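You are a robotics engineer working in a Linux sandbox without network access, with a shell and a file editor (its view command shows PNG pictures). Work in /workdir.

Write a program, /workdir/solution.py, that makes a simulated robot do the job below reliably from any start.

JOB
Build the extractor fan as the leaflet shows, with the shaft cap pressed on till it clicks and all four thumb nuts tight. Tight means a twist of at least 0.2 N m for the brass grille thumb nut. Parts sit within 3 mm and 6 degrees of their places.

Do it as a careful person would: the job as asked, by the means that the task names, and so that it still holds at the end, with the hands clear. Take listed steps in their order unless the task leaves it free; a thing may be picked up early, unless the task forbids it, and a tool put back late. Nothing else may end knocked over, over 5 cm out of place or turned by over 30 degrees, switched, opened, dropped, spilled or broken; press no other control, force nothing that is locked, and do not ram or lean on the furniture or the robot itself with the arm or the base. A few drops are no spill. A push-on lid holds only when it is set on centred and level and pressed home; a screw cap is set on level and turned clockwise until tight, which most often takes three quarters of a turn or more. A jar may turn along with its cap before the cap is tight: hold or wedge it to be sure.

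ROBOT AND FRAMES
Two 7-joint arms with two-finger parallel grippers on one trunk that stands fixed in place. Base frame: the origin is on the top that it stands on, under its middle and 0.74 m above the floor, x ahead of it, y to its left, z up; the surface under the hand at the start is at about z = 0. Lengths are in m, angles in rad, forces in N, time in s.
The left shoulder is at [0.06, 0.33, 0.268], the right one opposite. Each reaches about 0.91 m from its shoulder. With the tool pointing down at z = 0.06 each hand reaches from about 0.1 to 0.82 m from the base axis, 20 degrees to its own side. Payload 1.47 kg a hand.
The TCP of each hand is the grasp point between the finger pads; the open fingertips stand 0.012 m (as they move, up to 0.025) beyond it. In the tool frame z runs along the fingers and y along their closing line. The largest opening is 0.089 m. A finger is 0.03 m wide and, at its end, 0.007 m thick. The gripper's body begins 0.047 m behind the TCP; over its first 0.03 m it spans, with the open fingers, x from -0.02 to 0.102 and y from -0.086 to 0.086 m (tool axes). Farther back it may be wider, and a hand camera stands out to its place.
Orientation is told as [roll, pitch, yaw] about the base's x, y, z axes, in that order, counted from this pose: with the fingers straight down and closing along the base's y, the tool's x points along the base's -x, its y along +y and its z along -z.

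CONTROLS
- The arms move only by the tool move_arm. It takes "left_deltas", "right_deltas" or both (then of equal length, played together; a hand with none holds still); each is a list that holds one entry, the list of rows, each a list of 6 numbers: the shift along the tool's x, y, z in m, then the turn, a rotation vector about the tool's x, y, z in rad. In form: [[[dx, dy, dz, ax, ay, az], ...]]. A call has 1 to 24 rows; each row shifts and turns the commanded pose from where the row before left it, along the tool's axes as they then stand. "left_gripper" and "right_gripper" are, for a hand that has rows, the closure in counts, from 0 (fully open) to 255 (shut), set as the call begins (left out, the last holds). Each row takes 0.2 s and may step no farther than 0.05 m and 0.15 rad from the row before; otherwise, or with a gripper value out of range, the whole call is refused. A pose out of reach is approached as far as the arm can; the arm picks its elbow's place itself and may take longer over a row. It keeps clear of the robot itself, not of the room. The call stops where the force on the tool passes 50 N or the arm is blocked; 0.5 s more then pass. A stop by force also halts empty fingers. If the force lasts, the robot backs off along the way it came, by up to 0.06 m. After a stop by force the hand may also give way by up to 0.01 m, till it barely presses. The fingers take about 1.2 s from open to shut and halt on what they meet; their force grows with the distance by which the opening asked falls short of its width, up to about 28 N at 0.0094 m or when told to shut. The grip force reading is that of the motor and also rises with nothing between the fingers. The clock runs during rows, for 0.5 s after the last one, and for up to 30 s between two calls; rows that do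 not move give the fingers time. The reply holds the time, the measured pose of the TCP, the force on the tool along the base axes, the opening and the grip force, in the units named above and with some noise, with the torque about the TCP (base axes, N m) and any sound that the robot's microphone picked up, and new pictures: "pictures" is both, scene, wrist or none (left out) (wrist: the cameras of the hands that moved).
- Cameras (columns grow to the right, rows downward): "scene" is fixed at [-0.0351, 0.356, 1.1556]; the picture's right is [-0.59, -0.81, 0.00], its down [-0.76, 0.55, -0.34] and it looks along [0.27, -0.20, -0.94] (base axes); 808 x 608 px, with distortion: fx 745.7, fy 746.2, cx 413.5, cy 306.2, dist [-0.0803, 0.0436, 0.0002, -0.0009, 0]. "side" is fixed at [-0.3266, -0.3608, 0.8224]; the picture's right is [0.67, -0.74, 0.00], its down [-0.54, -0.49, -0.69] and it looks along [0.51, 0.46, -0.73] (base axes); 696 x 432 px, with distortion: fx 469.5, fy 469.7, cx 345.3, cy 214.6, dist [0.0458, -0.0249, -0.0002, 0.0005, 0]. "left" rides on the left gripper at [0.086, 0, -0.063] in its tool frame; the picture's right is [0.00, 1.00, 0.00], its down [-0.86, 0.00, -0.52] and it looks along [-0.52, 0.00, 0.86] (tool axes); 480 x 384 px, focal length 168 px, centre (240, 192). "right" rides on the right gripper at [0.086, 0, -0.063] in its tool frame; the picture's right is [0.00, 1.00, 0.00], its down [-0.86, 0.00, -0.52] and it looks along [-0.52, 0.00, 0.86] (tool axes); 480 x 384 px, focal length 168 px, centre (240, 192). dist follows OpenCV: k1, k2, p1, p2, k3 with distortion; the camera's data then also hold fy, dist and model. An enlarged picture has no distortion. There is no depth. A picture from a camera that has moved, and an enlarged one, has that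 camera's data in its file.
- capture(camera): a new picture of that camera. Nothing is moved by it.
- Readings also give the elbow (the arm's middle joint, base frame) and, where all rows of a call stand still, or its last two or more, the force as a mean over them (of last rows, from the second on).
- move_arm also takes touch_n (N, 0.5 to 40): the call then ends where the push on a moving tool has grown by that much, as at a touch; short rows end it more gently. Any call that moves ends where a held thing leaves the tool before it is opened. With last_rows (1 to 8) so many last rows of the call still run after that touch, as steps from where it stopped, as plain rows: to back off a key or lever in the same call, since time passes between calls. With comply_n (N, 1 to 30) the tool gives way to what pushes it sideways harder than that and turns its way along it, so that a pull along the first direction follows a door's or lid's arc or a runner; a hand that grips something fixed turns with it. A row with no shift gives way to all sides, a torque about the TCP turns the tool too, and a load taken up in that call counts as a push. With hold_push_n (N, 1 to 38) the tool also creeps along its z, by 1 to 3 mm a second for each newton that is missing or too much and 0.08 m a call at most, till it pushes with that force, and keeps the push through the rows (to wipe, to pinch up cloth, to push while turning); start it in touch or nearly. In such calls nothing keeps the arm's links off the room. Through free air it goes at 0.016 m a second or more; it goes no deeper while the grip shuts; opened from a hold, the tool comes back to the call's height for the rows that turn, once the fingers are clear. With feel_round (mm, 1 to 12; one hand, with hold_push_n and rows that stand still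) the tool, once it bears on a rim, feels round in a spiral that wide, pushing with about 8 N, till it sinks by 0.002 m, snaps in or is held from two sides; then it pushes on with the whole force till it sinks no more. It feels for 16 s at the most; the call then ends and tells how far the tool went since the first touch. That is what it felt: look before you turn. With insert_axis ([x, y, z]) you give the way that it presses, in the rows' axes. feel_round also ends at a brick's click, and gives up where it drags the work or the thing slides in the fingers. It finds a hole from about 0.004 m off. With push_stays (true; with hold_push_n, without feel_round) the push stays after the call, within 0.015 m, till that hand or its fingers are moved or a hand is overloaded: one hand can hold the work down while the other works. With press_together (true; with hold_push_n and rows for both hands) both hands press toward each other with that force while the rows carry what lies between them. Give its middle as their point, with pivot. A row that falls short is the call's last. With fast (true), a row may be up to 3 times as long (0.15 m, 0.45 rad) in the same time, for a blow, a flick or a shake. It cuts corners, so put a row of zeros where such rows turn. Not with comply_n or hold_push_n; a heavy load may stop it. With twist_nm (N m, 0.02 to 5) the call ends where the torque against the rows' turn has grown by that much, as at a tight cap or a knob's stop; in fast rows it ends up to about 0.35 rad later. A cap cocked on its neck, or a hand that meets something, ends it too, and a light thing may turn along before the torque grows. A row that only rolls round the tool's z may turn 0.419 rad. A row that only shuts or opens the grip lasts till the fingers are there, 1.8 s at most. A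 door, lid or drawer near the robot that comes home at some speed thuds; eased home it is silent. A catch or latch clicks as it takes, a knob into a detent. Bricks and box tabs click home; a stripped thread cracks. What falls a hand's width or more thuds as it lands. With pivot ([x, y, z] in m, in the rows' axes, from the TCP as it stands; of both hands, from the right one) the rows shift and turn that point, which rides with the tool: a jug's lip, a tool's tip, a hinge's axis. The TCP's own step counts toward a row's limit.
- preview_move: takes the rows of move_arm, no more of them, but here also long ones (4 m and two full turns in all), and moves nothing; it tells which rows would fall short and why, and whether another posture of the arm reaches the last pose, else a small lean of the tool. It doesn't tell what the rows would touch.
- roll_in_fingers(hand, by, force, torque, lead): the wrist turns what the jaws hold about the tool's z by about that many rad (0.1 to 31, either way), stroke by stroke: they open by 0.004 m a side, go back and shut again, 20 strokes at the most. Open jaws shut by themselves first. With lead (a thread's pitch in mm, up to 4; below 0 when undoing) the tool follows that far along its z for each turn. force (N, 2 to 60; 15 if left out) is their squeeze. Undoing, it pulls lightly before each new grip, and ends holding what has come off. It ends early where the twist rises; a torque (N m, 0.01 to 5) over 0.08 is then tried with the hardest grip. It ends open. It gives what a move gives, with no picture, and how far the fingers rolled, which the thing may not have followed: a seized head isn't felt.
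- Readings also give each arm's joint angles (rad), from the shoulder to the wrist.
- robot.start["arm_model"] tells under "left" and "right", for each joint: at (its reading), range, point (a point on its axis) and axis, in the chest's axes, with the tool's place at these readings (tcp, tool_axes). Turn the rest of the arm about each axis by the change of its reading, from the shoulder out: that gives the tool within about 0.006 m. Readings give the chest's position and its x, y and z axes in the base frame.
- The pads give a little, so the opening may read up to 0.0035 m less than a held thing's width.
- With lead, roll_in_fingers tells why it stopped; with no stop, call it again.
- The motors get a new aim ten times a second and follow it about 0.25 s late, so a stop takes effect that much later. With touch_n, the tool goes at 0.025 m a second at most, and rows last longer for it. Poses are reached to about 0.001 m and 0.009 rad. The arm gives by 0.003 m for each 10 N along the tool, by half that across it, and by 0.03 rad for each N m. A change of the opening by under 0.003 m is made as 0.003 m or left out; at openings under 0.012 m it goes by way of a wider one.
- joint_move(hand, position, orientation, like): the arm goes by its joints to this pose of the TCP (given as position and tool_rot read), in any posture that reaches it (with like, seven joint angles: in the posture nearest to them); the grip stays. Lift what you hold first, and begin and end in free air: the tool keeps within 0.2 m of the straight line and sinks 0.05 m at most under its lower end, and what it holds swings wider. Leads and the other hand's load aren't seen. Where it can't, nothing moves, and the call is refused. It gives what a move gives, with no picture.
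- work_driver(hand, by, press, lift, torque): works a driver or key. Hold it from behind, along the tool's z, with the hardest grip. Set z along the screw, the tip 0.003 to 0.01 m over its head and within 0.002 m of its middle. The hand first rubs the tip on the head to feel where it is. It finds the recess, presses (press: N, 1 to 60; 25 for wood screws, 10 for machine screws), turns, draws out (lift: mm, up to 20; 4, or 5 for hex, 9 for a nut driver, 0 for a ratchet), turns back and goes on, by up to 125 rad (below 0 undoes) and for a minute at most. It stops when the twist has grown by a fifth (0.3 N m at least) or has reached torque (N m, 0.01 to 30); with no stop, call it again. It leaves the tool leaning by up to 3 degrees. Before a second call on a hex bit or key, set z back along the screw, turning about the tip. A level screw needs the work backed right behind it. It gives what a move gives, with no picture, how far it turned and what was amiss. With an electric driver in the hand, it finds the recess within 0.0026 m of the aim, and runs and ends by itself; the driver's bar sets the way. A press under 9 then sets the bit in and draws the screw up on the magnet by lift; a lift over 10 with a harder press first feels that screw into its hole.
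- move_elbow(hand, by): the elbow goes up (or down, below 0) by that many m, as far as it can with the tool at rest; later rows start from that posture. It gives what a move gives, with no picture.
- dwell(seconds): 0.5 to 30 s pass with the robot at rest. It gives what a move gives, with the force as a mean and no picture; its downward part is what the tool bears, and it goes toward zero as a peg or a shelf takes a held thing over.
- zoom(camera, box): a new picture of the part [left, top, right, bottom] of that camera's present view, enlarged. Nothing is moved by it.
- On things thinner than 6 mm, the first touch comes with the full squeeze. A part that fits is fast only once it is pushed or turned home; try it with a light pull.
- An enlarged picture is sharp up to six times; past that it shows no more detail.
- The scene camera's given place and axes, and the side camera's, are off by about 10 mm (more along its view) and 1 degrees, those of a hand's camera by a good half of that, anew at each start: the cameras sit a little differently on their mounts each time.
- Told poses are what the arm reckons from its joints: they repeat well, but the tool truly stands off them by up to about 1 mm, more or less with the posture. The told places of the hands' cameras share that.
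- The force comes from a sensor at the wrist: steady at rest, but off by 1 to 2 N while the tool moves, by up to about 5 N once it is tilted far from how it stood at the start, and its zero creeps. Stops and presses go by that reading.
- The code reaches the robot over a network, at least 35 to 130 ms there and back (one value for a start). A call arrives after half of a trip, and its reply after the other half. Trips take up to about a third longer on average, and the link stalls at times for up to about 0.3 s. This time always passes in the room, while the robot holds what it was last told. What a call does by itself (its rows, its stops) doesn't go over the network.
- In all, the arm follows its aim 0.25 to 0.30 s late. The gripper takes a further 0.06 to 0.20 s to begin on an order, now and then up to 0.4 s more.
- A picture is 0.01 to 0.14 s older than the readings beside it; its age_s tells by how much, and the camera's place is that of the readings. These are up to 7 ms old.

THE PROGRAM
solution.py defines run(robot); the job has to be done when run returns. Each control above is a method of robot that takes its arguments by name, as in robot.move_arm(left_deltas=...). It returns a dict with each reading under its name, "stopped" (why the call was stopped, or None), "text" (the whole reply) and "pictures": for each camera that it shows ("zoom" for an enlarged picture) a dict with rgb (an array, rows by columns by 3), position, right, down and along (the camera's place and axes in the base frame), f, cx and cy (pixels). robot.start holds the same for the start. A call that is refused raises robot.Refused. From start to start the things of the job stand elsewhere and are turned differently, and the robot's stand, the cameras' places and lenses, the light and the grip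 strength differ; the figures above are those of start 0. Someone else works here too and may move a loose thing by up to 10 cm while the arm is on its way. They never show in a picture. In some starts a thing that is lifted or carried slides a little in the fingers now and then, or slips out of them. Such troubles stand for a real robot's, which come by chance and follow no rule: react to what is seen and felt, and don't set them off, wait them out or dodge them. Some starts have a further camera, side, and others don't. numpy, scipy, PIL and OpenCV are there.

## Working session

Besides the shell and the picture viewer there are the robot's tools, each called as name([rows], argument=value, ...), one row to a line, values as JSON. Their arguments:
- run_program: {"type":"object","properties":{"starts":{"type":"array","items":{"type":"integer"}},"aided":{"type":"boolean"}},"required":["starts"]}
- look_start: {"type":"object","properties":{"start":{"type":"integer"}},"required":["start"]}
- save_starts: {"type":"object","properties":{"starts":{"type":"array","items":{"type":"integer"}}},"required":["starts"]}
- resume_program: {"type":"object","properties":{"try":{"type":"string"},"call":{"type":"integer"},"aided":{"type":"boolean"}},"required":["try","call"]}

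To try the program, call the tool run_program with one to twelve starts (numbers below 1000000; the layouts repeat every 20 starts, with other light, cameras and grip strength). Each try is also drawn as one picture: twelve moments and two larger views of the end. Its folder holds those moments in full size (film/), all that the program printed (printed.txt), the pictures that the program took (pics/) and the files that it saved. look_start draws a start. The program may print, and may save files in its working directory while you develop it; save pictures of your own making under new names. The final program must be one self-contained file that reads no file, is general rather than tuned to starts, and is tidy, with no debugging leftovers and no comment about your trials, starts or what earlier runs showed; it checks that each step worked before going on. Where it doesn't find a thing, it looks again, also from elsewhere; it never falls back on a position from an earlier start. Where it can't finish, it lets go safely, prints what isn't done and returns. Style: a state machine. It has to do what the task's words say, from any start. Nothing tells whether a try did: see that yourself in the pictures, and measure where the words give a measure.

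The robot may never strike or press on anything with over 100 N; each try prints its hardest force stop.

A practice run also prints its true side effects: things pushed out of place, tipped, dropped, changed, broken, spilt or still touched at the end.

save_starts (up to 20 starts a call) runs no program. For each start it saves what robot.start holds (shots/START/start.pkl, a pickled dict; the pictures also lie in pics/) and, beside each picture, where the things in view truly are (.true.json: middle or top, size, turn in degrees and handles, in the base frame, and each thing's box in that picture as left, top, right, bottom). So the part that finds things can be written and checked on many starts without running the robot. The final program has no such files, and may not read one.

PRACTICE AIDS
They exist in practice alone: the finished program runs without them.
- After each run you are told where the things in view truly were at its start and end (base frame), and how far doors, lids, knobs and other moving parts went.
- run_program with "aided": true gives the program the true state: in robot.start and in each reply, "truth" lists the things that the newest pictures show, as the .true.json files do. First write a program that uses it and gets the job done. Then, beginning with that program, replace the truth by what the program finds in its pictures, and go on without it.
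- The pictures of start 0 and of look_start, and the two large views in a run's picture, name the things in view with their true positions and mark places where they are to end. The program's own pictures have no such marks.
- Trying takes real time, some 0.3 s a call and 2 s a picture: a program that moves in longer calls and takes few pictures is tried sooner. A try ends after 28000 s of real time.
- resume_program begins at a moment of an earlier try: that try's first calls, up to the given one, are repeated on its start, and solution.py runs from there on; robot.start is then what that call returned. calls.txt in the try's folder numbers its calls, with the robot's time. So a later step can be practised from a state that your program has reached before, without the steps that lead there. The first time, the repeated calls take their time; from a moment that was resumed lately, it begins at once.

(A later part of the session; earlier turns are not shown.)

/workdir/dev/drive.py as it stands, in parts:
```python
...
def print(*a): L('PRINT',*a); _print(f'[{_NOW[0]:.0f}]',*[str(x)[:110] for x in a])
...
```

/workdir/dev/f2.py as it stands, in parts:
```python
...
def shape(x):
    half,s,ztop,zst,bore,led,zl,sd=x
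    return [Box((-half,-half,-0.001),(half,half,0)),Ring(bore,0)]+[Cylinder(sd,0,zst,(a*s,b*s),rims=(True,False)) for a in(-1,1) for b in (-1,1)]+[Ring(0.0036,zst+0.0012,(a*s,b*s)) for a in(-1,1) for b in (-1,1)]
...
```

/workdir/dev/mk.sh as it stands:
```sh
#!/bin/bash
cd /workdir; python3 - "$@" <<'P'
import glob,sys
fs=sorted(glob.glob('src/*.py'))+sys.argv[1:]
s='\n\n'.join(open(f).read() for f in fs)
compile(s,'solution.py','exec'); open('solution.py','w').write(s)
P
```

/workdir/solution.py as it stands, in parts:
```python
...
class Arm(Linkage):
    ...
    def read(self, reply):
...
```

```bash
cd /workdir && cat src/30_vision.py; dev/mk.sh; python3 -m pyflakes solution.py 2>&1 | head; python3 - <<'P'
import re,ast,collections
s=open('/workdir/solution.py').read(); t=ast.parse(s)
names=[n.name for n in ast.walk(t) if isinstance(n,(ast.FunctionDef,ast.ClassDef))]+[x.id for n in t.body if isinstance(n,ast.Assign) for tg in n.targets for x in ast.walk(tg) if isinstance(x,ast.Name)]
c=collections.Counter(re.findall(r'\w+',s))
print([n for n in names if c[n]<2])
print([a.asname or a.name for n in t.body if isinstance(n,(ast.Import,ast.ImportFrom)) for a in n.names if c[a.asname or a.name]<2])
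P
grep -n 'open(\|truth\|pickle\|TODO' solution.py
```

```text
# ---------------------------------------------------------------- pictures

class View:
    """A picture, the camera's pose, and what may stand in front of the things in it."""

    def __init__(self, picture, mount=Pose(), covers=(), gains=1.0):
        self.rgb = np.ascontiguousarray(picture["rgb"], np.uint8)
        axes = np.array([picture[k] for k in ("right", "down", "along")], float).T
        self.told = Pose(picture["position"], axes)
        self.camera = self.told @ mount
        self.f = vec(picture["f"], picture.get("fy", picture["f"]))
        self.centre = vec(picture["cx"], picture["cy"]) - 0.5
        self.dist = picture.get("dist")
        self.size = vec(self.rgb.shape[1], self.rgb.shape[0])
        self.covers = list(covers)
        self.tone = cv2.GaussianBlur((self.rgb * gains).astype(np.float32), (0, 0), 0.8)

    def without(self, uncover):
        """The same view, less the covers for which uncover holds."""
        view = copy.copy(self)
        view.covers = [cover for cover in self.covers if not uncover(cover)]
        return view

    def project(self, points):
        c = self.camera.into(points)
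        xy = c[..., :2] / np.maximum(c[..., 2:], 1e-4)
        if self.dist is not None:
            r2 = np.minimum((xy ** 2).sum(-1, keepdims=True), 2.5)
            xy = xy * (1 + self.dist[0] * r2 + self.dist[1] * r2 ** 2)
        return xy * self.f + self.centre

    def rays(self, uv):
        """The directions through pixels of a picture without distortion."""
        xy = (np.asarray(uv, float) - self.centre) / self.f
        return unit(np.insert(xy, 2, 1, axis=-1) @ self.camera.R.T)

    def on_level(self, uv, z):
        ray = self.rays(uv)
        return self.camera.p + ray * (z - self.camera.p[2]) / np.minimum(ray[..., 2:], -1e-3)

    def pixel(self, point):
        """The size of a pixel at that point, in m."""
        return max(self.camera.into(point)[2], 0.02) / self.f[0]

    def shows(self, points, margin=3):
        uv = self.project(points)
        seen = ((uv > margin) & (uv < self.size - 1 - margin)).all(-1)
        for cover in self.covers:
            seen[seen] = ~cover.hides(self.camera.p, points[seen], 0.0007)
        return seen

    def share_shown(self, thing):
        return self.shows(thing.points[::1 + len(thing.points) // 150]).mean()

    def outline(self, thing, spacing=5, whole=False):
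        """The edge points of a thing that should show, and their tangents (base frame)."""
        eye = thing.pose.into(self.camera.p)
        edges = thing.shape.edges(eye, spacing * self.pixel(thing.middle))
        towards = unit(eye - edges[:, :3])
        keep = ~thing.shape.hides(eye, edges[:, :3] + 0.0006 * towards, -0.0001)
        keep &= np.abs((towards * edges[:, 3:]).sum(1)) < 0.97
        points, tangents = thing.pose.out(edges[keep, :3]), edges[keep, 3:] @ thing.pose.R.T
        seen = slice(None) if whole else self.shows(points)
        return points[seen], tangents[seen]

    def find_edges(self, points, tangents, reach):
        """Looks across the outline for the likeliest edge within reach of each point.

        Gives the direction of each search, how far along it the edge lies, and its clearness.
        """
        uv = self.project(points)
        along = unit(self.project(points + 1e-4 * tangents) - uv)
        across = along[:, ::-1] * (1, -1)
        slant = np.stack([((self.project(points + 1e-4 * d) - uv) * across).sum(1) / 1e-4
                          for d in (X, Y, Z)], 1)
        reach = max(reach / self.pixel(points.mean(0)), 2.0)
        step = max(0.5, reach / 14)
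        offsets = np.arange(-reach - 2 * step, reach + 2.5 * step, step)
        at = uv[:, None] + across[:, None] * offsets[:, None]
        tone = sum(sample(self.tone, at + k * along[:, None]) for k in (-1.5, 0, 1.5)) / 3
        level = tone.mean((1, 2))[:, None] + 20
        slope = norm(np.gradient(tone, axis=1), axis=2) / level / min(step, 1.5)
        a, b, c = slope[:, :-2], slope[:, 1:-1], slope[:, 2:]
        clearness = np.where((b >= a) & (b > c), b ** 2 / (b ** 2 + 0.04 ** 2), 0)
        i, k = np.arange(len(uv)), (clearness * np.exp(-(offsets[1:-1] / reach) ** 2)).argmax(1)
        fine = 0.5 * (a - c)[i, k] / np.minimum((a - 2 * b + c)[i, k], -1e-9)
        found = offsets[k + 1] + step * np.clip(fine, -1, 1)
        return unit(slant), found / norm(slant, axis=1), clearness[i, k]


def sample(image, uv):
    uv = np.clip(uv, -10, 4000).astype(np.float32)
    return cv2.remap(image, uv[..., 0], uv[..., 1], cv2.INTER_LINEAR,
                     borderMode=cv2.BORDER_REPLICATE)


# ---------------------------------------------------------------- fitting shapes to pictures

Fit = namedtuple("Fit", "thing score spread")
FRAME_SCORE = 0.73


def leeway(shift, swing, axes=np.eye(3)):
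    """How far a pose may be off along and about these axes: its columns are such errors."""
    return np.kron(np.eye(2), axes) * np.r_[np.broadcast_to(shift, 3), np.broadcast_to(swing, 3)]


def fit_edges(views, guess, free, reach):
    """Moves a thing, within its leeway, till its outline lies on the edges in the views."""
    x, thing, pivot = np.zeros(6), guess, guess.middle
    for reach in np.r_[np.geomspace(reach, 0.0006, 6), 0.0005]:
        rows, offsets, weights, scales = [], [], [], []
        for view in views:
            points, tangents = view.outline(thing)
            if len(points) < 4:
                continue
            across, offset, clearness = view.find_edges(points, tangents, reach)
            pixel = view.pixel(pivot)
            rows.append(np.hstack([across, np.cross(points - thing.middle, across)]) @ free)
            offsets.append(offset)
            noise = np.hypot(0.5 * pixel, 0.0001 + reach / 8)
            weights.append(clearness * min(1, 60 / len(points)) / noise ** 2)
            scales.append(np.full(len(points), max(reach / 3, 0.7 * pixel)))
        if not rows:
            return Fit(guess, 0.0, free @ free.T)
        J, offset, weight, scale = map(np.concatenate, (rows, offsets, weights, scales))
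        step = np.zeros(6)
        for strictness in (0.3, 1, 1, 1):
            w = weight / (1 + ((offset - J @ step) / scale) ** 2) ** strictness
            spread = np.linalg.inv(J.T @ (J * w[:, None]) + np.eye(6))
            step = spread @ (J.T @ (w * offset) - x)
        x += step
        twist = free @ x
        thing = guess.at(guess.pose.turned(twist[3:], pivot).shifted(twist[:3]))
    return Fit(thing, edge_marks(views, thing).mean(), free @ spread @ free.T)


def edge_marks(views, thing):
    """For each point of a thing's outline, from 0 to 1, how well it lies on a clear edge."""
    marks = [np.zeros(1)]
    for view in views:
        points, tangents = view.outline(thing)
        if len(points) >= 4:
            near = np.hypot(0.00035, 0.9 * view.pixel(thing.middle))
            _, offset, clearness = view.find_edges(points, tangents, 1.5 * near)
            marks.append(np.sqrt(clearness) * np.exp(-0.5 * (offset / near) ** 2))
    return np.concatenate(marks)


def find_frame(view):
    """Searches a whole picture for the frame; to a camera that is off it seems higher or lower."""
    def merit(fit):
        return fit.score * min(1, view.share_shown(fit.thing) / 0.7)

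    fits = []
    for error in (0, 0.014, -0.014, 0.028, -0.028):
        fits += frames_at(view, MAT_TOP + PLATE_TOP + error)
        if max(map(merit, fits)) > FRAME_SCORE + 0.1:
            break
    return max(fits, key=merit)


def frames_at(view, level):
    """Fits the frame where something like its plate and bore shows at a level."""
    cell = 0.003
    grid = np.stack(np.meshgrid(np.arange(0, 0.75, cell), np.arange(-0.6, 0.6, cell), [level],
                                indexing="ij"), -1)[:, :, 0]
    seen = view.shows(grid.reshape(-1, 3)).reshape(grid.shape[:2])
    grey = cv2.GaussianBlur(np.log(sample(view.tone, view.project(grid)).sum(2) + 30), (0, 0), 1.3)
    dx, dy = np.gradient(grey)
    lie = (dx + 1j * dy) ** 2 / (dx ** 2 + dy ** 2 + 0.04 ** 2) * seen
    guesses = []
    for yaw in np.radians(np.arange(-40, 50, 10)):
        edges = np.vstack([e for solid in FRAME.solids[:2] for e in solid.edges(None, cell)])
        edges = edges[edges[:, 2] > PLATE_TOP - 0.001].reshape(-1, 3) @ turn(Z * yaw).T
        stencil = np.zeros((75, 75), complex)
        stencil[tuple(np.round(edges[::2, :2].T / cell).astype(int) + 37)] = \
            -(edges[1::2, 0] + 1j * edges[1::2, 1]) ** 2
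        match = sum(cv2.filter2D(part(lie), -1, part(stencil)) for part in (np.real, np.imag))
        for peak in np.argwhere(match == cv2.dilate(match, np.ones((21, 21)))):
            guesses.append((match[tuple(peak)], grid[tuple(peak)] - Z * PLATE_TOP, yaw))
    guesses.sort(key=lambda guess: -guess[0])
    free = leeway(0.015, (0.02, 0.02, 0.1))
    return [fit_edges([view], Thing(FRAME, upright(p, yaw)), free, 0.007)
            for _, p, yaw in guesses[:6]]


def calibrate(sightings, mount):
    """The camera's true mount and the frame's pose, from (view, fit of the frame) pairs."""
    slack = leeway(0.0004, 0.0015) ** 2
    first = sightings[0][1].thing.pose

    def unpack(x):
        return mount @ Pose(x[:3], turn(x[3:6])), upright((x[6], x[7], MAT_TOP), x[8])

    def misses(x):
        mounted, frame = unpack(x)
        found = [x[:6] / 0.02]
        for view, fit in sightings:
            seen = fit.thing.at(view.camera @ (view.told @ mounted).inv() @ frame)
            miss = np.r_[seen.middle - fit.thing.middle, turn_of(seen.pose.R @ fit.thing.pose.R.T)]
            found.append(np.linalg.solve(np.linalg.cholesky(fit.spread + slack), miss))
        return np.concatenate(found)

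    result = least_squares(misses, np.r_[np.zeros(6), first.p[:2], first.yaw], loss="soft_l1")
    return (*unpack(result.x), float(np.sqrt(np.mean(result.fun ** 2))))
python3.13: No module named pyflakes
['__matmul__', 'set_up', 'next_part', 'find', 'drag', 'approach', 'check', 'press', 'screw', 'recover', 'withdraw']
[]
```

```bash
cd /workdir && dev/mk.sh && cp solution.py /tmp/solution_031.py && md5sum solution.py && wc -l solution.py && awk 'length>100' solution.py | wc -l && tail -3 solution.py
```

```text
338d6c6f4feae519335ee0d209caf441  solution.py
2463 solution.py
0

def run(robot):
    Job(robot).run()
```

run_program(starts=[5003,5004,5007,5008,5010,5011,5014,5018,5001,5009,5012,5017])

```text
start 5003: the program ran to its end; ended at 1204 s after 896 calls; force stops 0; side effects: none; picture: runs/031_start5003/film.png
truly, at the start (base frame, m): red draft flap middle [0.455, 0.12, 0.02], turned -90.0 degrees; fan motor middle [0.512, 0.323, 0.047], turned 27.0 degrees; yellow impeller middle [0.46, -0.19, 0.022], turned -90.0 degrees; white fan grille middle [0.449, -0.372, 0.019], turned 12.0 degrees; rubber grommet middle [0.515, -0.021, 0.015], turned 113.0 degrees; cream spacer sleeve middle [0.31, 0.19, 0.045], turned -90.0 degrees; rubber grommet middle [0.137, 0.129, 0.006], turned -180.0 degrees; cream spacer sleeve middle [0.24, 0.19, 0.045], turned -90.0 degrees; rubber grommet middle [0.348, -0.165, 0.015], turned -161.0 degrees; cream spacer sleeve middle [0.31, -0.27, 0.045], turned -90.0 degrees; rubber grommet middle [0.213, -0.211, 0.015], turned -52.0 degrees; cream spacer sleeve middle [0.24, -0.27, 0.045], turned -90.0 degrees; green shaft cap middle [0.278, -0.462, 0.008], turned -125.0 degrees; brass grille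 thumb nut middle [0.181, 0.309, 0.007], turned 122.0 degrees; brass grille thumb nut middle [0.228, 0.314, 0.016], turned 81.0 degrees; brass grille thumb nut middle [0.305, -0.309, 0.016], turned -141.0 degrees
truly, at the end (base frame, m): red draft flap middle [0.33, -0.04, 0.03], turned -90.0 degrees; fan motor middle [0.331, -0.04, 0.082], turned 0.0 degrees; yellow impeller middle [0.331, -0.04, 0.1], turned -76.0 degrees; white fan grille middle [0.33, -0.041, 0.143], turned -1.0 degrees; rubber grommet middle [0.273, -0.097, 0.051], turned 100.0 degrees; cream spacer sleeve middle [0.272, -0.098, 0.097], turned -90.0 degrees; rubber grommet middle [0.273, 0.019, 0.051], turned -176.0 degrees; cream spacer sleeve middle [0.388, -0.098, 0.097], turned -89.0 degrees; rubber grommet middle [0.388, 0.018, 0.051], turned -160.0 degrees; cream spacer sleeve middle [0.388, 0.017, 0.097], turned -91.0 degrees; rubber grommet middle [0.388, -0.099, 0.051], turned -3.0 degrees; cream spacer sleeve middle [0.273, 0.018, 0.097], turned -89.0 degrees; green shaft cap middle [0.331, -0.04, 0.121], turned -125.0 degrees; brass grille thumb nut middle [0.273, 0.018, 0.145], turned 87.0 degrees; brass grille thumb nut middle [0.272, -0.098, 0.145], turned 62.0 degrees; brass grille thumb nut middle [0.389, 0.017, 0.145], turned -155.0 degrees
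The fan is built.

start 5004: the program ran to its end; ended at 1338 s after 928 calls; force stops 0; side effects: none; picture: runs/031_start5004/film.png
truly, at the start (base frame, m): red draft flap middle [0.455, 0.22, 0.02], turned -90.0 degrees; fan motor middle [0.477, 0.437, 0.047], turned -35.0 degrees; yellow impeller middle [0.46, -0.09, 0.022], turned -90.0 degrees; white fan grille middle [0.474, -0.243, 0.019], turned -93.0 degrees; rubber grommet middle [0.379, 0.22, 0.015], turned -11.0 degrees; cream spacer sleeve middle [0.31, 0.29, 0.045], turned -90.0 degrees; rubber grommet middle [0.09, 0.171, 0.006], turned -76.0 degrees; cream spacer sleeve middle [0.24, 0.29, 0.045], turned -90.0 degrees; rubber grommet middle [0.376, -0.125, 0.015], turned -157.0 degrees; cream spacer sleeve middle [0.31, -0.17, 0.045], turned -90.0 degrees; rubber grommet middle [0.141, -0.138, 0.006], turned -122.0 degrees; cream spacer sleeve middle [0.24, -0.17, 0.045], turned -90.0 degrees; green shaft cap middle [0.284, -0.373, 0.009], turned 5.0 degrees; brass grille thumb nut middle [0.31, 0.328, 0.016], turned -74.0 degrees; brass grille thumb nut middle [0.215, 0.399, 0.016], turned 96.0 degrees; brass grille thumb nut middle [0.268, -0.39, 0.007], turned -122.0 degrees
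truly, at the end (base frame, m): red draft flap middle [0.331, 0.059, 0.03], turned -90.0 degrees; fan motor middle [0.331, 0.059, 0.082], turned -1.0 degrees; yellow impeller middle [0.331, 0.059, 0.1], turned -82.0 degrees; white fan grille middle [0.33, 0.06, 0.143], turned -90.0 degrees; rubber grommet middle [0.272, 0.002, 0.051], turned -7.0 degrees; cream spacer sleeve middle [0.273, 0.118, 0.097], turned -94.0 degrees; rubber grommet middle [0.388, 0.001, 0.051], turned -78.0 degrees; cream spacer sleeve middle [0.388, 0.001, 0.097], turned -92.0 degrees; rubber grommet middle [0.389, 0.117, 0.051], turned -157.0 degrees; cream spacer sleeve middle [0.389, 0.117, 0.097], turned -95.0 degrees; rubber grommet middle [0.273, 0.118, 0.051], turned -135.0 degrees; cream spacer sleeve middle [0.272, 0.002, 0.097], turned -92.0 degrees; green shaft cap middle [0.331, 0.059, 0.121], turned -112.0 degrees; brass grille thumb nut middle [0.273, 0.118, 0.145], turned -101.0 degrees; brass grille thumb nut middle [0.388, 0.001, 0.145], turned 51.0 degrees; brass grille thumb nut middle [0.272, 0.002, 0.145], turned -149.0 degrees
FIT: the left arm was stopped on its way: stopped (left hand): the held thing left the tool; the commanded pose is now the measured one
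The fan is built.

start 5007: the program ran to its end; ended at 1320 s after 961 calls; force stops 0; side effects: none; picture: runs/031_start5007/film.png
truly, at the start (base frame, m): red draft flap middle [0.455, 0.12, 0.02], turned -90.0 degrees; fan motor middle [0.466, 0.324, 0.047], turned -113.0 degrees; yellow impeller middle [0.46, -0.19, 0.022], turned -90.0 degrees; white fan grille middle [0.519, -0.37, 0.019], turned 117.0 degrees; rubber grommet middle [0.475, 0.033, 0.015], turned 169.0 degrees; cream spacer sleeve middle [0.31, 0.19, 0.045], turned -90.0 degrees; rubber grommet middle [0.121, 0.153, 0.006], turned 86.0 degrees; cream spacer sleeve middle [0.24, 0.19, 0.045], turned -90.0 degrees; rubber grommet middle [0.346, -0.259, 0.015], turned -33.0 degrees; cream spacer sleeve middle [0.31, -0.27, 0.045], turned -90.0 degrees; rubber grommet middle [0.219, 0.073, 0.015], turned -35.0 degrees; cream spacer sleeve middle [0.24, -0.27, 0.045], turned -90.0 degrees; green shaft cap middle [0.305, -0.356, 0.017], turned -177.0 degrees; brass grille thumb nut middle [0.096, 0.215, 0.007], turned -56.0 degrees; brass grille thumb nut middle [0.282, 0.349, 0.016], turned -47.0 degrees; brass grille thumb nut middle [0.309, -0.461, 0.007], turned -65.0 degrees
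truly, at the end (base frame, m): red draft flap middle [0.331, -0.039, 0.03], turned -90.0 degrees; fan motor middle [0.331, -0.039, 0.082], turned -90.0 degrees; yellow impeller middle [0.331, -0.04, 0.1], turned -89.0 degrees; white fan grille middle [0.33, -0.039, 0.143], turned 89.0 degrees; rubber grommet middle [0.389, 0.018, 0.051], turned 155.0 degrees; cream spacer sleeve middle [0.272, -0.097, 0.097], turned -92.0 degrees; rubber grommet middle [0.388, -0.097, 0.051], turned 104.0 degrees; cream spacer sleeve middle [0.388, -0.098, 0.097], turned -94.0 degrees; rubber grommet middle [0.273, 0.019, 0.051], turned -21.0 degrees; cream spacer sleeve middle [0.388, 0.018, 0.097], turned -93.0 degrees; rubber grommet middle [0.272, -0.097, 0.051], turned -51.0 degrees; cream spacer sleeve middle [0.272, 0.019, 0.097], turned -93.0 degrees; green shaft cap middle [0.331, -0.039, 0.121], turned -178.0 degrees; brass grille thumb nut middle [0.273, 0.019, 0.145], turned -85.0 degrees; brass grille thumb nut middle [0.272, -0.097, 0.145], turned -60.0 degrees; brass grille thumb nut middle [0.389, 0.018, 0.145], turned -88.0 degrees
The fan is built.

start 5008: the program ran to its end; ended at 1315 s after 979 calls; force stops 0; side effects: none; picture: runs/031_start5008/film.png
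truly, at the start (base frame, m): red draft flap middle [0.405, 0.27, 0.02], turned -90.0 degrees; fan motor middle [0.421, 0.461, 0.047], turned -25.0 degrees; yellow impeller middle [0.41, -0.04, 0.022], turned -90.0 degrees; white fan grille middle [0.456, -0.22, 0.019], turned 142.0 degrees; rubber grommet middle [0.448, 0.088, 0.015], turned -144.0 degrees; cream spacer sleeve middle [0.26, 0.34, 0.045], turned -90.0 degrees; rubber grommet middle [0.11, 0.215, 0.006], turned 54.0 degrees; cream spacer sleeve middle [0.19, 0.34, 0.045], turned -90.0 degrees; rubber grommet middle [0.338, -0.047, 0.015], turned -87.0 degrees; cream spacer sleeve middle [0.26, -0.12, 0.045], turned -90.0 degrees; rubber grommet middle [0.136, 0.252, 0.009], turned -95.0 degrees; cream spacer sleeve middle [0.19, -0.12, 0.045], turned -90.0 degrees; green shaft cap middle [0.267, -0.317, 0.008], turned 11.0 degrees; brass grille thumb nut middle [0.179, 0.477, 0.016], turned -97.0 degrees; brass grille thumb nut middle [0.229, -0.155, 0.016], turned 85.0 degrees; brass grille thumb nut middle [0.131, -0.165, 0.007], turned 173.0 degrees
truly, at the end (base frame, m): red draft flap middle [0.281, 0.109, 0.03], turned -91.0 degrees; fan motor middle [0.281, 0.109, 0.082], turned -1.0 degrees; yellow impeller middle [0.281, 0.108, 0.1], turned -83.0 degrees; white fan grille middle [0.281, 0.11, 0.143], turned 179.0 degrees; rubber grommet middle [0.34, 0.166, 0.051], turned -146.0 degrees; cream spacer sleeve middle [0.224, 0.168, 0.097], turned -88.0 degrees; rubber grommet middle [0.224, 0.168, 0.051], turned -3.0 degrees; cream spacer sleeve middle [0.337, 0.051, 0.097], turned -89.0 degrees; rubber grommet middle [0.222, 0.053, 0.051], turned -86.0 degrees; cream spacer sleeve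 middle [0.34, 0.166, 0.097], turned -65.0 degrees; rubber grommet middle [0.338, 0.051, 0.051], turned 149.0 degrees; cream spacer sleeve middle [0.221, 0.053, 0.097], turned -91.0 degrees; green shaft cap middle [0.281, 0.109, 0.121], turned 10.0 degrees; brass grille thumb nut middle [0.222, 0.052, 0.145], turned -116.0 degrees; brass grille thumb nut middle [0.338, 0.05, 0.145], turned 77.0 degrees; brass grille thumb nut middle [0.34, 0.166, 0.145], turned 65.0 degrees
The fan is built.

start 5010: the program ran to its end; ended at 1257 s after 917 calls; force stops 0; side effects: none; picture: runs/031_start5010/film.png
truly, at the start (base frame, m): red draft flap middle [0.434, 0.265, 0.02], turned -128.0 degrees; fan motor middle [0.473, 0.441, 0.047], turned 114.0 degrees; yellow impeller middle [0.46, -0.09, 0.022], turned -90.0 degrees; white fan grille middle [0.468, -0.301, 0.019], turned -60.0 degrees; rubber grommet middle [0.335, 0.207, 0.015], turned -177.0 degrees; cream spacer sleeve middle [0.31, 0.29, 0.045], turned -90.0 degrees; rubber grommet middle [0.278, -0.13, 0.015], turned -134.0 degrees; cream spacer sleeve middle [0.24, 0.29, 0.045], turned -90.0 degrees; rubber grommet middle [0.347, -0.077, 0.015], turned -57.0 degrees; cream spacer sleeve middle [0.31, -0.17, 0.045], turned -90.0 degrees; rubber grommet middle [0.213, -0.08, 0.015], turned -123.0 degrees; cream spacer sleeve middle [0.24, -0.17, 0.045], turned -90.0 degrees; green shaft cap middle [0.322, -0.305, 0.017], turned 23.0 degrees; brass grille thumb nut middle [0.266, 0.336, 0.016], turned 140.0 degrees; brass grille thumb nut middle [0.31, -0.218, 0.016], turned 119.0 degrees; brass grille thumb nut middle [0.2, -0.29, 0.016], turned -128.0 degrees
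truly, at the end (base frame, m): red draft flap middle [0.331, 0.059, 0.03], turned -90.0 degrees; fan motor middle [0.331, 0.059, 0.082], turned 90.0 degrees; yellow impeller middle [0.331, 0.059, 0.1], turned -82.0 degrees; white fan grille middle [0.331, 0.06, 0.143], turned -91.0 degrees; rubber grommet middle [0.39, 0.117, 0.051], turned -162.0 degrees; cream spacer sleeve middle [0.273, 0.118, 0.097], turned -94.0 degrees; rubber grommet middle [0.389, 0.001, 0.051], turned -134.0 degrees; cream spacer sleeve middle [0.388, 0.001, 0.097], turned -93.0 degrees; rubber grommet middle [0.273, 0.002, 0.051], turned -62.0 degrees; cream spacer sleeve middle [0.389, 0.117, 0.097], turned -94.0 degrees; rubber grommet middle [0.273, 0.117, 0.051], turned -120.0 degrees; cream spacer sleeve middle [0.273, 0.002, 0.097], turned -97.0 degrees; green shaft cap middle [0.331, 0.059, 0.121], turned 24.0 degrees; brass grille thumb nut middle [0.273, 0.118, 0.145], turned -165.0 degrees; brass grille thumb nut middle [0.273, 0.002, 0.145], turned 128.0 degrees; brass grille thumb nut middle [0.389, 0.117, 0.145], turned 90.0 degrees
GRIP: the grille does not show between the fingers
The fan is built.

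start 5011: the program ran to its end; ended at 1313 s after 968 calls; force stops 0; side effects: none; picture: runs/031_start5011/film.png
truly, at the start (base frame, m): red draft flap middle [0.405, 0.17, 0.02], turned -90.0 degrees; fan motor middle [0.446, 0.318, 0.047], turned 180.0 degrees; yellow impeller middle [0.41, -0.14, 0.022], turned -90.0 degrees; white fan grille middle [0.42, -0.346, 0.019], turned 104.0 degrees; rubber grommet middle [0.334, 0.158, 0.015], turned -164.0 degrees; cream spacer sleeve middle [0.26, 0.24, 0.045], turned -90.0 degrees; rubber grommet middle [0.055, 0.16, 0.006], turned -172.0 degrees; cream spacer sleeve middle [0.19, 0.24, 0.045], turned -90.0 degrees; rubber grommet middle [0.304, -0.201, 0.015], turned 123.0 degrees; cream spacer sleeve middle [0.26, -0.22, 0.045], turned -90.0 degrees; rubber grommet middle [0.232, -0.125, 0.015], turned -47.0 degrees; cream spacer sleeve middle [0.19, -0.22, 0.045], turned -90.0 degrees; green shaft cap middle [0.267, -0.393, 0.008], turned 173.0 degrees; brass grille thumb nut middle [0.196, 0.408, 0.011], turned 62.0 degrees; brass grille thumb nut middle [0.101, 0.239, 0.007], turned 93.0 degrees; brass grille thumb nut middle [0.255, -0.338, 0.016], turned -10.0 degrees
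truly, at the end (base frame, m): red draft flap middle [0.281, 0.009, 0.03], turned -90.0 degrees; fan motor middle [0.281, 0.009, 0.082], turned 179.0 degrees; yellow impeller middle [0.281, 0.009, 0.1], turned -91.0 degrees; white fan grille middle [0.281, 0.01, 0.143], turned 89.0 degrees; rubber grommet middle [0.339, 0.066, 0.051], turned -163.0 degrees; cream spacer sleeve middle [0.222, -0.048, 0.097], turned -93.0 degrees; rubber grommet middle [0.338, -0.05, 0.051], turned -150.0 degrees; cream spacer sleeve middle [0.338, -0.049, 0.097], turned -93.0 degrees; rubber grommet middle [0.224, 0.068, 0.051], turned 123.0 degrees; cream spacer sleeve middle [0.34, 0.066, 0.097], turned -91.0 degrees; rubber grommet middle [0.222, -0.048, 0.051], turned -56.0 degrees; cream spacer sleeve middle [0.223, 0.068, 0.097], turned -86.0 degrees; green shaft cap middle [0.281, 0.009, 0.121], turned 172.0 degrees; brass grille thumb nut middle [0.222, -0.048, 0.145], turned -9.0 degrees; brass grille thumb nut middle [0.338, -0.049, 0.145], turned 77.0 degrees; brass grille thumb nut middle [0.339, 0.067, 0.145], turned -14.0 degrees
The fan is built.

start 5014: the program ran to its end; ended at 1349 s after 968 calls; force stops 0; side effects: none; picture: runs/031_start5014/film.png
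truly, at the start (base frame, m): red draft flap middle [0.455, 0.27, 0.02], turned -90.0 degrees; fan motor middle [0.455, 0.452, 0.047], turned 162.0 degrees; yellow impeller middle [0.46, -0.04, 0.022], turned -90.0 degrees; white fan grille middle [0.436, -0.237, 0.019], turned 25.0 degrees; rubber grommet middle [0.321, 0.288, 0.015], turned -135.0 degrees; cream spacer sleeve middle [0.31, 0.34, 0.045], turned -90.0 degrees; rubber grommet middle [0.288, 0.253, 0.015], turned 118.0 degrees; cream spacer sleeve middle [0.24, 0.34, 0.045], turned -90.0 degrees; rubber grommet middle [0.322, -0.066, 0.015], turned -27.0 degrees; cream spacer sleeve middle [0.31, -0.12, 0.045], turned -90.0 degrees; rubber grommet middle [0.213, -0.013, 0.015], turned 42.0 degrees; cream spacer sleeve middle [0.24, -0.12, 0.045], turned -90.0 degrees; green shaft cap middle [0.31, -0.353, 0.008], turned -102.0 degrees; brass grille thumb nut middle [0.202, 0.394, 0.016], turned -63.0 degrees; brass grille thumb nut middle [0.196, 0.326, 0.016], turned -3.0 degrees; brass grille thumb nut middle [0.278, -0.236, 0.016], turned 180.0 degrees
truly, at the end (base frame, m): red draft flap middle [0.33, 0.109, 0.03], turned -93.0 degrees; fan motor middle [0.33, 0.109, 0.082], turned 179.0 degrees; yellow impeller middle [0.33, 0.109, 0.1], turned -82.0 degrees; white fan grille middle [0.33, 0.11, 0.143], turned -1.0 degrees; rubber grommet middle [0.389, 0.167, 0.051], turned -135.0 degrees; cream spacer sleeve middle [0.273, 0.169, 0.097], turned -94.0 degrees; rubber grommet middle [0.273, 0.169, 0.051], turned 100.0 degrees; cream spacer sleeve middle [0.387, 0.05, 0.097], turned -95.0 degrees; rubber grommet middle [0.387, 0.05, 0.051], turned -37.0 degrees; cream spacer sleeve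 middle [0.389, 0.166, 0.097], turned -149.0 degrees; rubber grommet middle [0.271, 0.053, 0.051], turned 79.0 degrees; cream spacer sleeve middle [0.271, 0.053, 0.097], turned -94.0 degrees; green shaft cap middle [0.33, 0.109, 0.121], turned -99.0 degrees; brass grille thumb nut middle [0.273, 0.169, 0.145], turned -90.0 degrees; brass grille thumb nut middle [0.271, 0.053, 0.145], turned -29.0 degrees; brass grille thumb nut middle [0.389, 0.167, 0.145], turned 162.0 degrees
GRIP: the nut does not show between the fingers
The fan is built.

start 5018: the program ran to its end; ended at 1280 s after 970 calls; force stops 0; side effects: none; picture: runs/031_start5018/film.png
truly, at the start (base frame, m): red draft flap middle [0.455, 0.27, 0.02], turned -90.0 degrees; fan motor middle [0.502, 0.475, 0.047], turned -63.0 degrees; yellow impeller middle [0.46, -0.04, 0.022], turned -90.0 degrees; white fan grille middle [0.47, -0.242, 0.019], turned -78.0 degrees; rubber grommet middle [0.348, 0.266, 0.015], turned 159.0 degrees; cream spacer sleeve middle [0.31, 0.34, 0.045], turned -90.0 degrees; rubber grommet middle [0.295, -0.031, 0.015], turned -153.0 degrees; cream spacer sleeve middle [0.24, 0.34, 0.045], turned -90.0 degrees; rubber grommet middle [0.481, 0.175, 0.015], turned -50.0 degrees; cream spacer sleeve middle [0.31, -0.12, 0.045], turned -90.0 degrees; rubber grommet middle [0.245, -0.089, 0.015], turned 167.0 degrees; cream spacer sleeve middle [0.24, -0.12, 0.045], turned -90.0 degrees; green shaft cap middle [0.327, -0.292, 0.008], turned 131.0 degrees; brass grille thumb nut middle [0.315, 0.499, 0.016], turned 170.0 degrees; brass grille thumb nut middle [0.204, 0.408, 0.016], turned -94.0 degrees; brass grille thumb nut middle [0.31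, -0.2, 0.016], turned -90.0 degrees
truly, at the end (base frame, m): red draft flap middle [0.33, 0.109, 0.03], turned -90.0 degrees; fan motor middle [0.33, 0.11, 0.082], turned -90.0 degrees; yellow impeller middle [0.33, 0.11, 0.1], turned -82.0 degrees; white fan grille middle [0.33, 0.11, 0.143], turned -91.0 degrees; rubber grommet middle [0.272, 0.052, 0.051], turned 140.0 degrees; cream spacer sleeve middle [0.272, 0.168, 0.097], turned -94.0 degrees; rubber grommet middle [0.273, 0.168, 0.051], turned -142.0 degrees; cream spacer sleeve middle [0.388, 0.051, 0.097], turned -96.0 degrees; rubber grommet middle [0.388, 0.167, 0.051], turned -55.0 degrees; cream spacer sleeve middle [0.387, 0.167, 0.097], turned -94.0 degrees; rubber grommet middle [0.388, 0.051, 0.051], turned 149.0 degrees; cream spacer sleeve middle [0.271, 0.051, 0.097], turned -92.0 degrees; green shaft cap middle [0.33, 0.11, 0.121], turned 126.0 degrees; brass grille thumb nut middle [0.272, 0.052, 0.145], turned 148.0 degrees; brass grille thumb nut middle [0.272, 0.168, 0.145], turned -100.0 degrees; brass grille thumb nut middle [0.388, 0.167, 0.145], turned -106.0 degrees
The fan is built.

start 5001: the program ran to its end; ended at 1371 s after 985 calls; force stops 0; side effects: none; picture: runs/031_start5001/film.png
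truly, at the start (base frame, m): red draft flap middle [0.405, 0.37, 0.02], turned -90.0 degrees; fan motor middle [0.465, 0.524, 0.047], turned -105.0 degrees; yellow impeller middle [0.41, 0.06, 0.022], turned -90.0 degrees; white fan grille middle [0.389, -0.127, 0.019], turned -74.0 degrees; rubber grommet middle [0.31, 0.42, 0.015], turned 83.0 degrees; cream spacer sleeve middle [0.26, 0.44, 0.045], turned -90.0 degrees; rubber grommet middle [0.211, 0.402, 0.015], turned -69.0 degrees; cream spacer sleeve middle [0.19, 0.44, 0.045], turned -90.0 degrees; rubber grommet middle [0.271, 0.389, 0.015], turned 132.0 degrees; cream spacer sleeve middle [0.26, -0.02, 0.045], turned -90.0 degrees; rubber grommet middle [0.254, 0.014, 0.015], turned 112.0 degrees; cream spacer sleeve middle [0.19, -0.02, 0.045], turned -90.0 degrees; green shaft cap middle [0.224, -0.213, 0.008], turned -180.0 degrees; brass grille thumb nut middle [0.106, 0.579, 0.007], turned -58.0 degrees; brass grille thumb nut middle [0.131, 0.449, 0.007], turned -13.0 degrees; brass grille thumb nut middle [0.222, -0.163, 0.016], turned 133.0 degrees
truly, at the end (base frame, m): red draft flap middle [0.28, 0.209, 0.03], turned -91.0 degrees; fan motor middle [0.281, 0.21, 0.082], turned -91.0 degrees; yellow impeller middle [0.282, 0.209, 0.1], turned -91.0 degrees; white fan grille middle [0.281, 0.209, 0.143], turned -92.0 degrees; rubber grommet middle [0.34, 0.266, 0.051], turned 68.0 degrees; cream spacer sleeve middle [0.224, 0.269, 0.097], turned -90.0 degrees; rubber grommet middle [0.338, 0.151, 0.051], turned -67.0 degrees; cream spacer sleeve middle [0.337, 0.15, 0.097], turned -94.0 degrees; rubber grommet middle [0.222, 0.153, 0.051], turned 79.0 degrees; cream spacer sleeve middle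 [0.221, 0.153, 0.097], turned -91.0 degrees; rubber grommet middle [0.224, 0.269, 0.051], turned -167.0 degrees; cream spacer sleeve middle [0.34, 0.266, 0.097], turned -82.0 degrees; green shaft cap middle [0.281, 0.21, 0.121], turned -179.0 degrees; brass grille thumb nut middle [0.34, 0.266, 0.145], turned -79.0 degrees; brass grille thumb nut middle [0.224, 0.269, 0.145], turned -29.0 degrees; brass grille thumb nut middle [0.221, 0.153, 0.145], turned 26.0 degrees
The fan is built.

start 5009: the program ran to its end; ended at 1297 s after 951 calls; force stops 0; side effects: none; picture: runs/031_start5009/film.png
truly, at the start (base frame, m): red draft flap middle [0.377, 0.33, 0.02], turned -176.0 degrees; fan motor middle [0.391, 0.47, 0.047], turned 97.0 degrees; yellow impeller middle [0.41, -0.04, 0.022], turned -90.0 degrees; white fan grille middle [0.415, -0.229, 0.019], turned 123.0 degrees; rubber grommet middle [0.464, 0.172, 0.015], turned 177.0 degrees; cream spacer sleeve middle [0.26, 0.34, 0.045], turned -90.0 degrees; rubber grommet middle [0.227, 0.26, 0.015], turned 18.0 degrees; cream spacer sleeve middle [0.19, 0.34, 0.045], turned -90.0 degrees; rubber grommet middle [0.435, 0.057, 0.015], turned 100.0 degrees; cream spacer sleeve middle [0.26, -0.12, 0.045], turned -90.0 degrees; rubber grommet middle [0.1, -0.069, 0.006], turned 27.0 degrees; cream spacer sleeve middle [0.19, -0.12, 0.045], turned -90.0 degrees; green shaft cap middle [0.244, -0.37, 0.008], turned 173.0 degrees; brass grille thumb nut middle [0.199, 0.468, 0.016], turned 107.0 degrees; brass grille thumb nut middle [0.254, 0.435, 0.016], turned 87.0 degrees; brass grille thumb nut middle [0.249, -0.289, 0.012], turned 22.0 degrees
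truly, at the end (base frame, m): red draft flap middle [0.281, 0.11, 0.03], turned 90.0 degrees; fan motor middle [0.281, 0.109, 0.082], turned 89.0 degrees; yellow impeller middle [0.281, 0.109, 0.1], turned -91.0 degrees; white fan grille middle [0.28, 0.111, 0.143], turned 89.0 degrees; rubber grommet middle [0.222, 0.052, 0.051], turned 172.0 degrees; cream spacer sleeve middle [0.222, 0.053, 0.097], turned -91.0 degrees; rubber grommet middle [0.338, 0.051, 0.051], turned 11.0 degrees; cream spacer sleeve middle [0.338, 0.052, 0.097], turned -96.0 degrees; rubber grommet middle [0.339, 0.166, 0.051], turned 105.0 degrees; cream spacer sleeve middle [0.339, 0.167, 0.097], turned -90.0 degrees; rubber grommet middle [0.224, 0.168, 0.051], turned -59.0 degrees; cream spacer sleeve middle [0.224, 0.169, 0.097], turned -150.0 degrees; green shaft cap middle [0.281, 0.109, 0.121], turned 171.0 degrees; brass grille thumb nut middle [0.222, 0.053, 0.145], turned 99.0 degrees; brass grille thumb nut middle [0.34, 0.167, 0.145], turned 72.0 degrees; brass grille thumb nut middle [0.224, 0.169, 0.145], turned -20.0 degrees
FIND: there is no way to take the grommet
The fan is built.

start 5012: the program ran to its end; ended at 1256 s after 892 calls; force stops 0; side effects: none; picture: runs/031_start5012/film.png
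truly, at the start (base frame, m): red draft flap middle [0.455, 0.32, 0.02], turned -90.0 degrees; fan motor middle [0.521, 0.504, 0.047], turned -2.0 degrees; yellow impeller middle [0.46, 0.01, 0.022], turned -90.0 degrees; white fan grille middle [0.459, -0.164, 0.019], turned -72.0 degrees; rubber grommet middle [0.374, 0.324, 0.015], turned -94.0 degrees; cream spacer sleeve middle [0.31, 0.39, 0.045], turned -90.0 degrees; rubber grommet middle [0.226, 0.291, 0.015], turned 125.0 degrees; cream spacer sleeve middle [0.24, 0.39, 0.045], turned -90.0 degrees; rubber grommet middle [0.323, -0.027, 0.015], turned -13.0 degrees; cream spacer sleeve middle [0.31, -0.07, 0.045], turned -90.0 degrees; rubber grommet middle [0.101, 0.031, 0.006], turned 91.0 degrees; cream spacer sleeve middle [0.24, -0.07, 0.045], turned -90.0 degrees; green shaft cap middle [0.298, -0.211, 0.017], turned -171.0 degrees; brass grille thumb nut middle [0.06, 0.465, 0.007], turned -12.0 degrees; brass grille thumb nut middle [0.186, 0.511, 0.009], turned -24.0 degrees; brass grille thumb nut middle [0.3, -0.124, 0.016], turned 31.0 degrees
truly, at the end (base frame, m): red draft flap middle [0.33, 0.16, 0.03], turned -91.0 degrees; fan motor middle [0.331, 0.159, 0.082], turned -1.0 degrees; yellow impeller middle [0.331, 0.159, 0.1], turned -91.0 degrees; white fan grille middle [0.33, 0.16, 0.143], turned -91.0 degrees; rubber grommet middle [0.39, 0.216, 0.051], turned -51.0 degrees; cream spacer sleeve middle [0.272, 0.102, 0.097], turned -94.0 degrees; rubber grommet middle [0.274, 0.218, 0.051], turned 129.0 degrees; cream spacer sleeve middle [0.388, 0.1, 0.097], turned -95.0 degrees; rubber grommet middle [0.272, 0.102, 0.051], turned -8.0 degrees; cream spacer sleeve middle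 [0.389, 0.217, 0.097], turned -94.0 degrees; rubber grommet middle [0.388, 0.1, 0.051], turned 88.0 degrees; cream spacer sleeve middle [0.274, 0.218, 0.097], turned -94.0 degrees; green shaft cap middle [0.331, 0.159, 0.121], turned -177.0 degrees; brass grille thumb nut middle [0.388, 0.101, 0.145], turned -45.0 degrees; brass grille thumb nut middle [0.273, 0.218, 0.145], turned -49.0 degrees; brass grille thumb nut middle [0.389, 0.217, 0.145], turned 2.0 degrees
The fan is built.

start 5017: the program ran to its end; ended at 1312 s after 926 calls; force stops 0; side effects: none; picture: runs/031_start5017/film.png
truly, at the start (base frame, m): red draft flap middle [0.405, 0.32, 0.02], turned -90.0 degrees; fan motor middle [0.378, 0.569, 0.043], turned 155.0 degrees; yellow impeller middle [0.41, 0.01, 0.022], turned -90.0 degrees; white fan grille middle [0.424, -0.145, 0.019], turned 175.0 degrees; rubber grommet middle [0.429, 0.095, 0.015], turned 159.0 degrees; cream spacer sleeve middle [0.26, 0.39, 0.045], turned -90.0 degrees; rubber grommet middle [0.167, 0.315, 0.015], turned -20.0 degrees; cream spacer sleeve middle [0.19, 0.39, 0.045], turned -90.0 degrees; rubber grommet middle [0.301, 0.341, 0.015], turned -166.0 degrees; cream spacer sleeve middle [0.26, -0.07, 0.045], turned -90.0 degrees; rubber grommet middle [0.097, 0.016, 0.006], turned 138.0 degrees; cream spacer sleeve middle [0.19, -0.07, 0.045], turned -90.0 degrees; green shaft cap middle [0.238, -0.131, 0.017], turned 2.0 degrees; brass grille thumb nut middle [0.198, 0.534, 0.016], turned -153.0 degrees; brass grille thumb nut middle [0.147, 0.407, 0.016], turned -12.0 degrees; brass grille thumb nut middle [0.239, -0.284, 0.007], turned 66.0 degrees
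truly, at the end (base frame, m): red draft flap middle [0.281, 0.159, 0.03], turned -91.0 degrees; fan motor middle [0.281, 0.159, 0.082], turned 180.0 degrees; yellow impeller middle [0.281, 0.158, 0.1], turned -82.0 degrees; white fan grille middle [0.28, 0.159, 0.143], turned 180.0 degrees; rubber grommet middle [0.339, 0.218, 0.051], turned 160.0 degrees; cream spacer sleeve middle [0.222, 0.218, 0.097], turned -91.0 degrees; rubber grommet middle [0.338, 0.101, 0.051], turned 7.0 degrees; cream spacer sleeve middle [0.338, 0.101, 0.097], turned -92.0 degrees; rubber grommet middle [0.223, 0.102, 0.051], turned -160.0 degrees; cream spacer sleeve middle [0.338, 0.217, 0.097], turned -120.0 degrees; rubber grommet middle [0.223, 0.217, 0.051], turned 168.0 degrees; cream spacer sleeve middle [0.222, 0.101, 0.097], turned -93.0 degrees; green shaft cap middle [0.281, 0.159, 0.121], turned -58.0 degrees; brass grille thumb nut middle [0.339, 0.217, 0.145], turned -176.0 degrees; brass grille thumb nut middle [0.338, 0.101, 0.145], turned -33.0 degrees; brass grille thumb nut middle [0.223, 0.218, 0.145], turned 13.0 degrees
The fan is built.
```

```bash
cd /workdir; md5sum solution.py runs/031_start5003/solution.py; ls runs/031_start5004 ; ls runs/031_start5004/pics | wc -l; ls runs/031_start5004/pics | tail -4; head -c 900 runs/031_start5004/calls.txt; echo; tail -12 runs/031_start5004/calls.txt | cut -c1-260; grep -n -i 'left the tool\|thud\|snap\|crack' runs/031_*/calls.txt | cut -c1-220 | head -30
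```

```text
338d6c6f4feae519335ee0d209caf441  solution.py
338d6c6f4feae519335ee0d209caf441  runs/031_start5003/solution.py
calls.txt
film
film.png
pics
printed.txt
solution.py
634
988_zoom.json
988_zoom.png
989_zoom.json
989_zoom.png
1 4.9 s joint_move
2 5.1 s zoom
3 7.7 s joint_move
4 7.8 s zoom
5 10.4 s joint_move
6 10.5 s zoom
7 13.1 s joint_move
8 13.2 s zoom
9 15.8 s joint_move
10 15.9 s zoom
11 18.5 s joint_move
12 18.6 s zoom
13 19.3 s zoom
14 21.6 s joint_move
15 23.8 s joint_move
16 25.3 s joint_move
17 25.4 s zoom
18 28.8 s joint_move
19 28.9 s zoom
20 31.6 s joint_move
21 31.7 s zoom
22 34.4 s joint_move
23 34.5 s zoom
24 37.0 s joint_move
25 37.2 s zoom
26 39.4 s joint_move
27 41.1 s joint_move
28 41.2 s zoom
29 41.9 s zoom
30 43.4 s joint_move
31 45.8 s joint_move
32 48.3 s joint_move
33 48.4 s zoom
34 48.8 s zoom
35 49.2 s zoom
36 49.8 s zoom
37 50.5 s zoom
38 50.9 s zoom
39 51.2 s zoom
40 51.6 s zoom
41 52.2 s zoom
42 53.0 s zoom
43 53.6 s zoom
44 54.3 s zoom
45 55.0 s zoom
46 55.4 s zoom
47 55.7 s zoom
48 57.7 s joint_move
49 59.4 s joint_move
50 59.5 s zoom
51 60.2 s zoom
52 61.1 s zoom
53 61.8 s zoo
917 1320.5 s move_arm
918 1325.1 s move_arm
919 1328.1 s move_arm
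920 1329.3 s move_arm
921 1330.7 s move_arm
922 1332.0 s move_arm
923 1333.0 s move_arm
924 1334.1 s move_arm
925 1334.2 s zoom
926 1334.4 s zoom
927 1335.5 s move_arm
928 1338.0 s joint_move
```

```bash
cd /workdir && python3 - <<'P'
import glob,numpy as np,cv2
ims=[]
for d in sorted(glob.glob('runs/031_*')):
    im=cv2.imread(sorted(glob.glob(d+'/film/11_*'))[0])
    h,w=im.shape[:2]
    c=im[int(h*0.15):int(h*0.8),int(w*0.2):int(w*0.72)]
    c=cv2.resize(c,(400,376),interpolation=cv2.INTER_CUBIC)
    cv2.putText(c,d[-4:],(5,20),0,0.7,(0,255,255),2); ims.append(c)
cv2.imwrite('v/a.png',np.vstack([np.hstack(ims[i:i+4]) for i in (0,4,8)]))
print(im.shape)
P
```

```text
(400, 640, 3)
```

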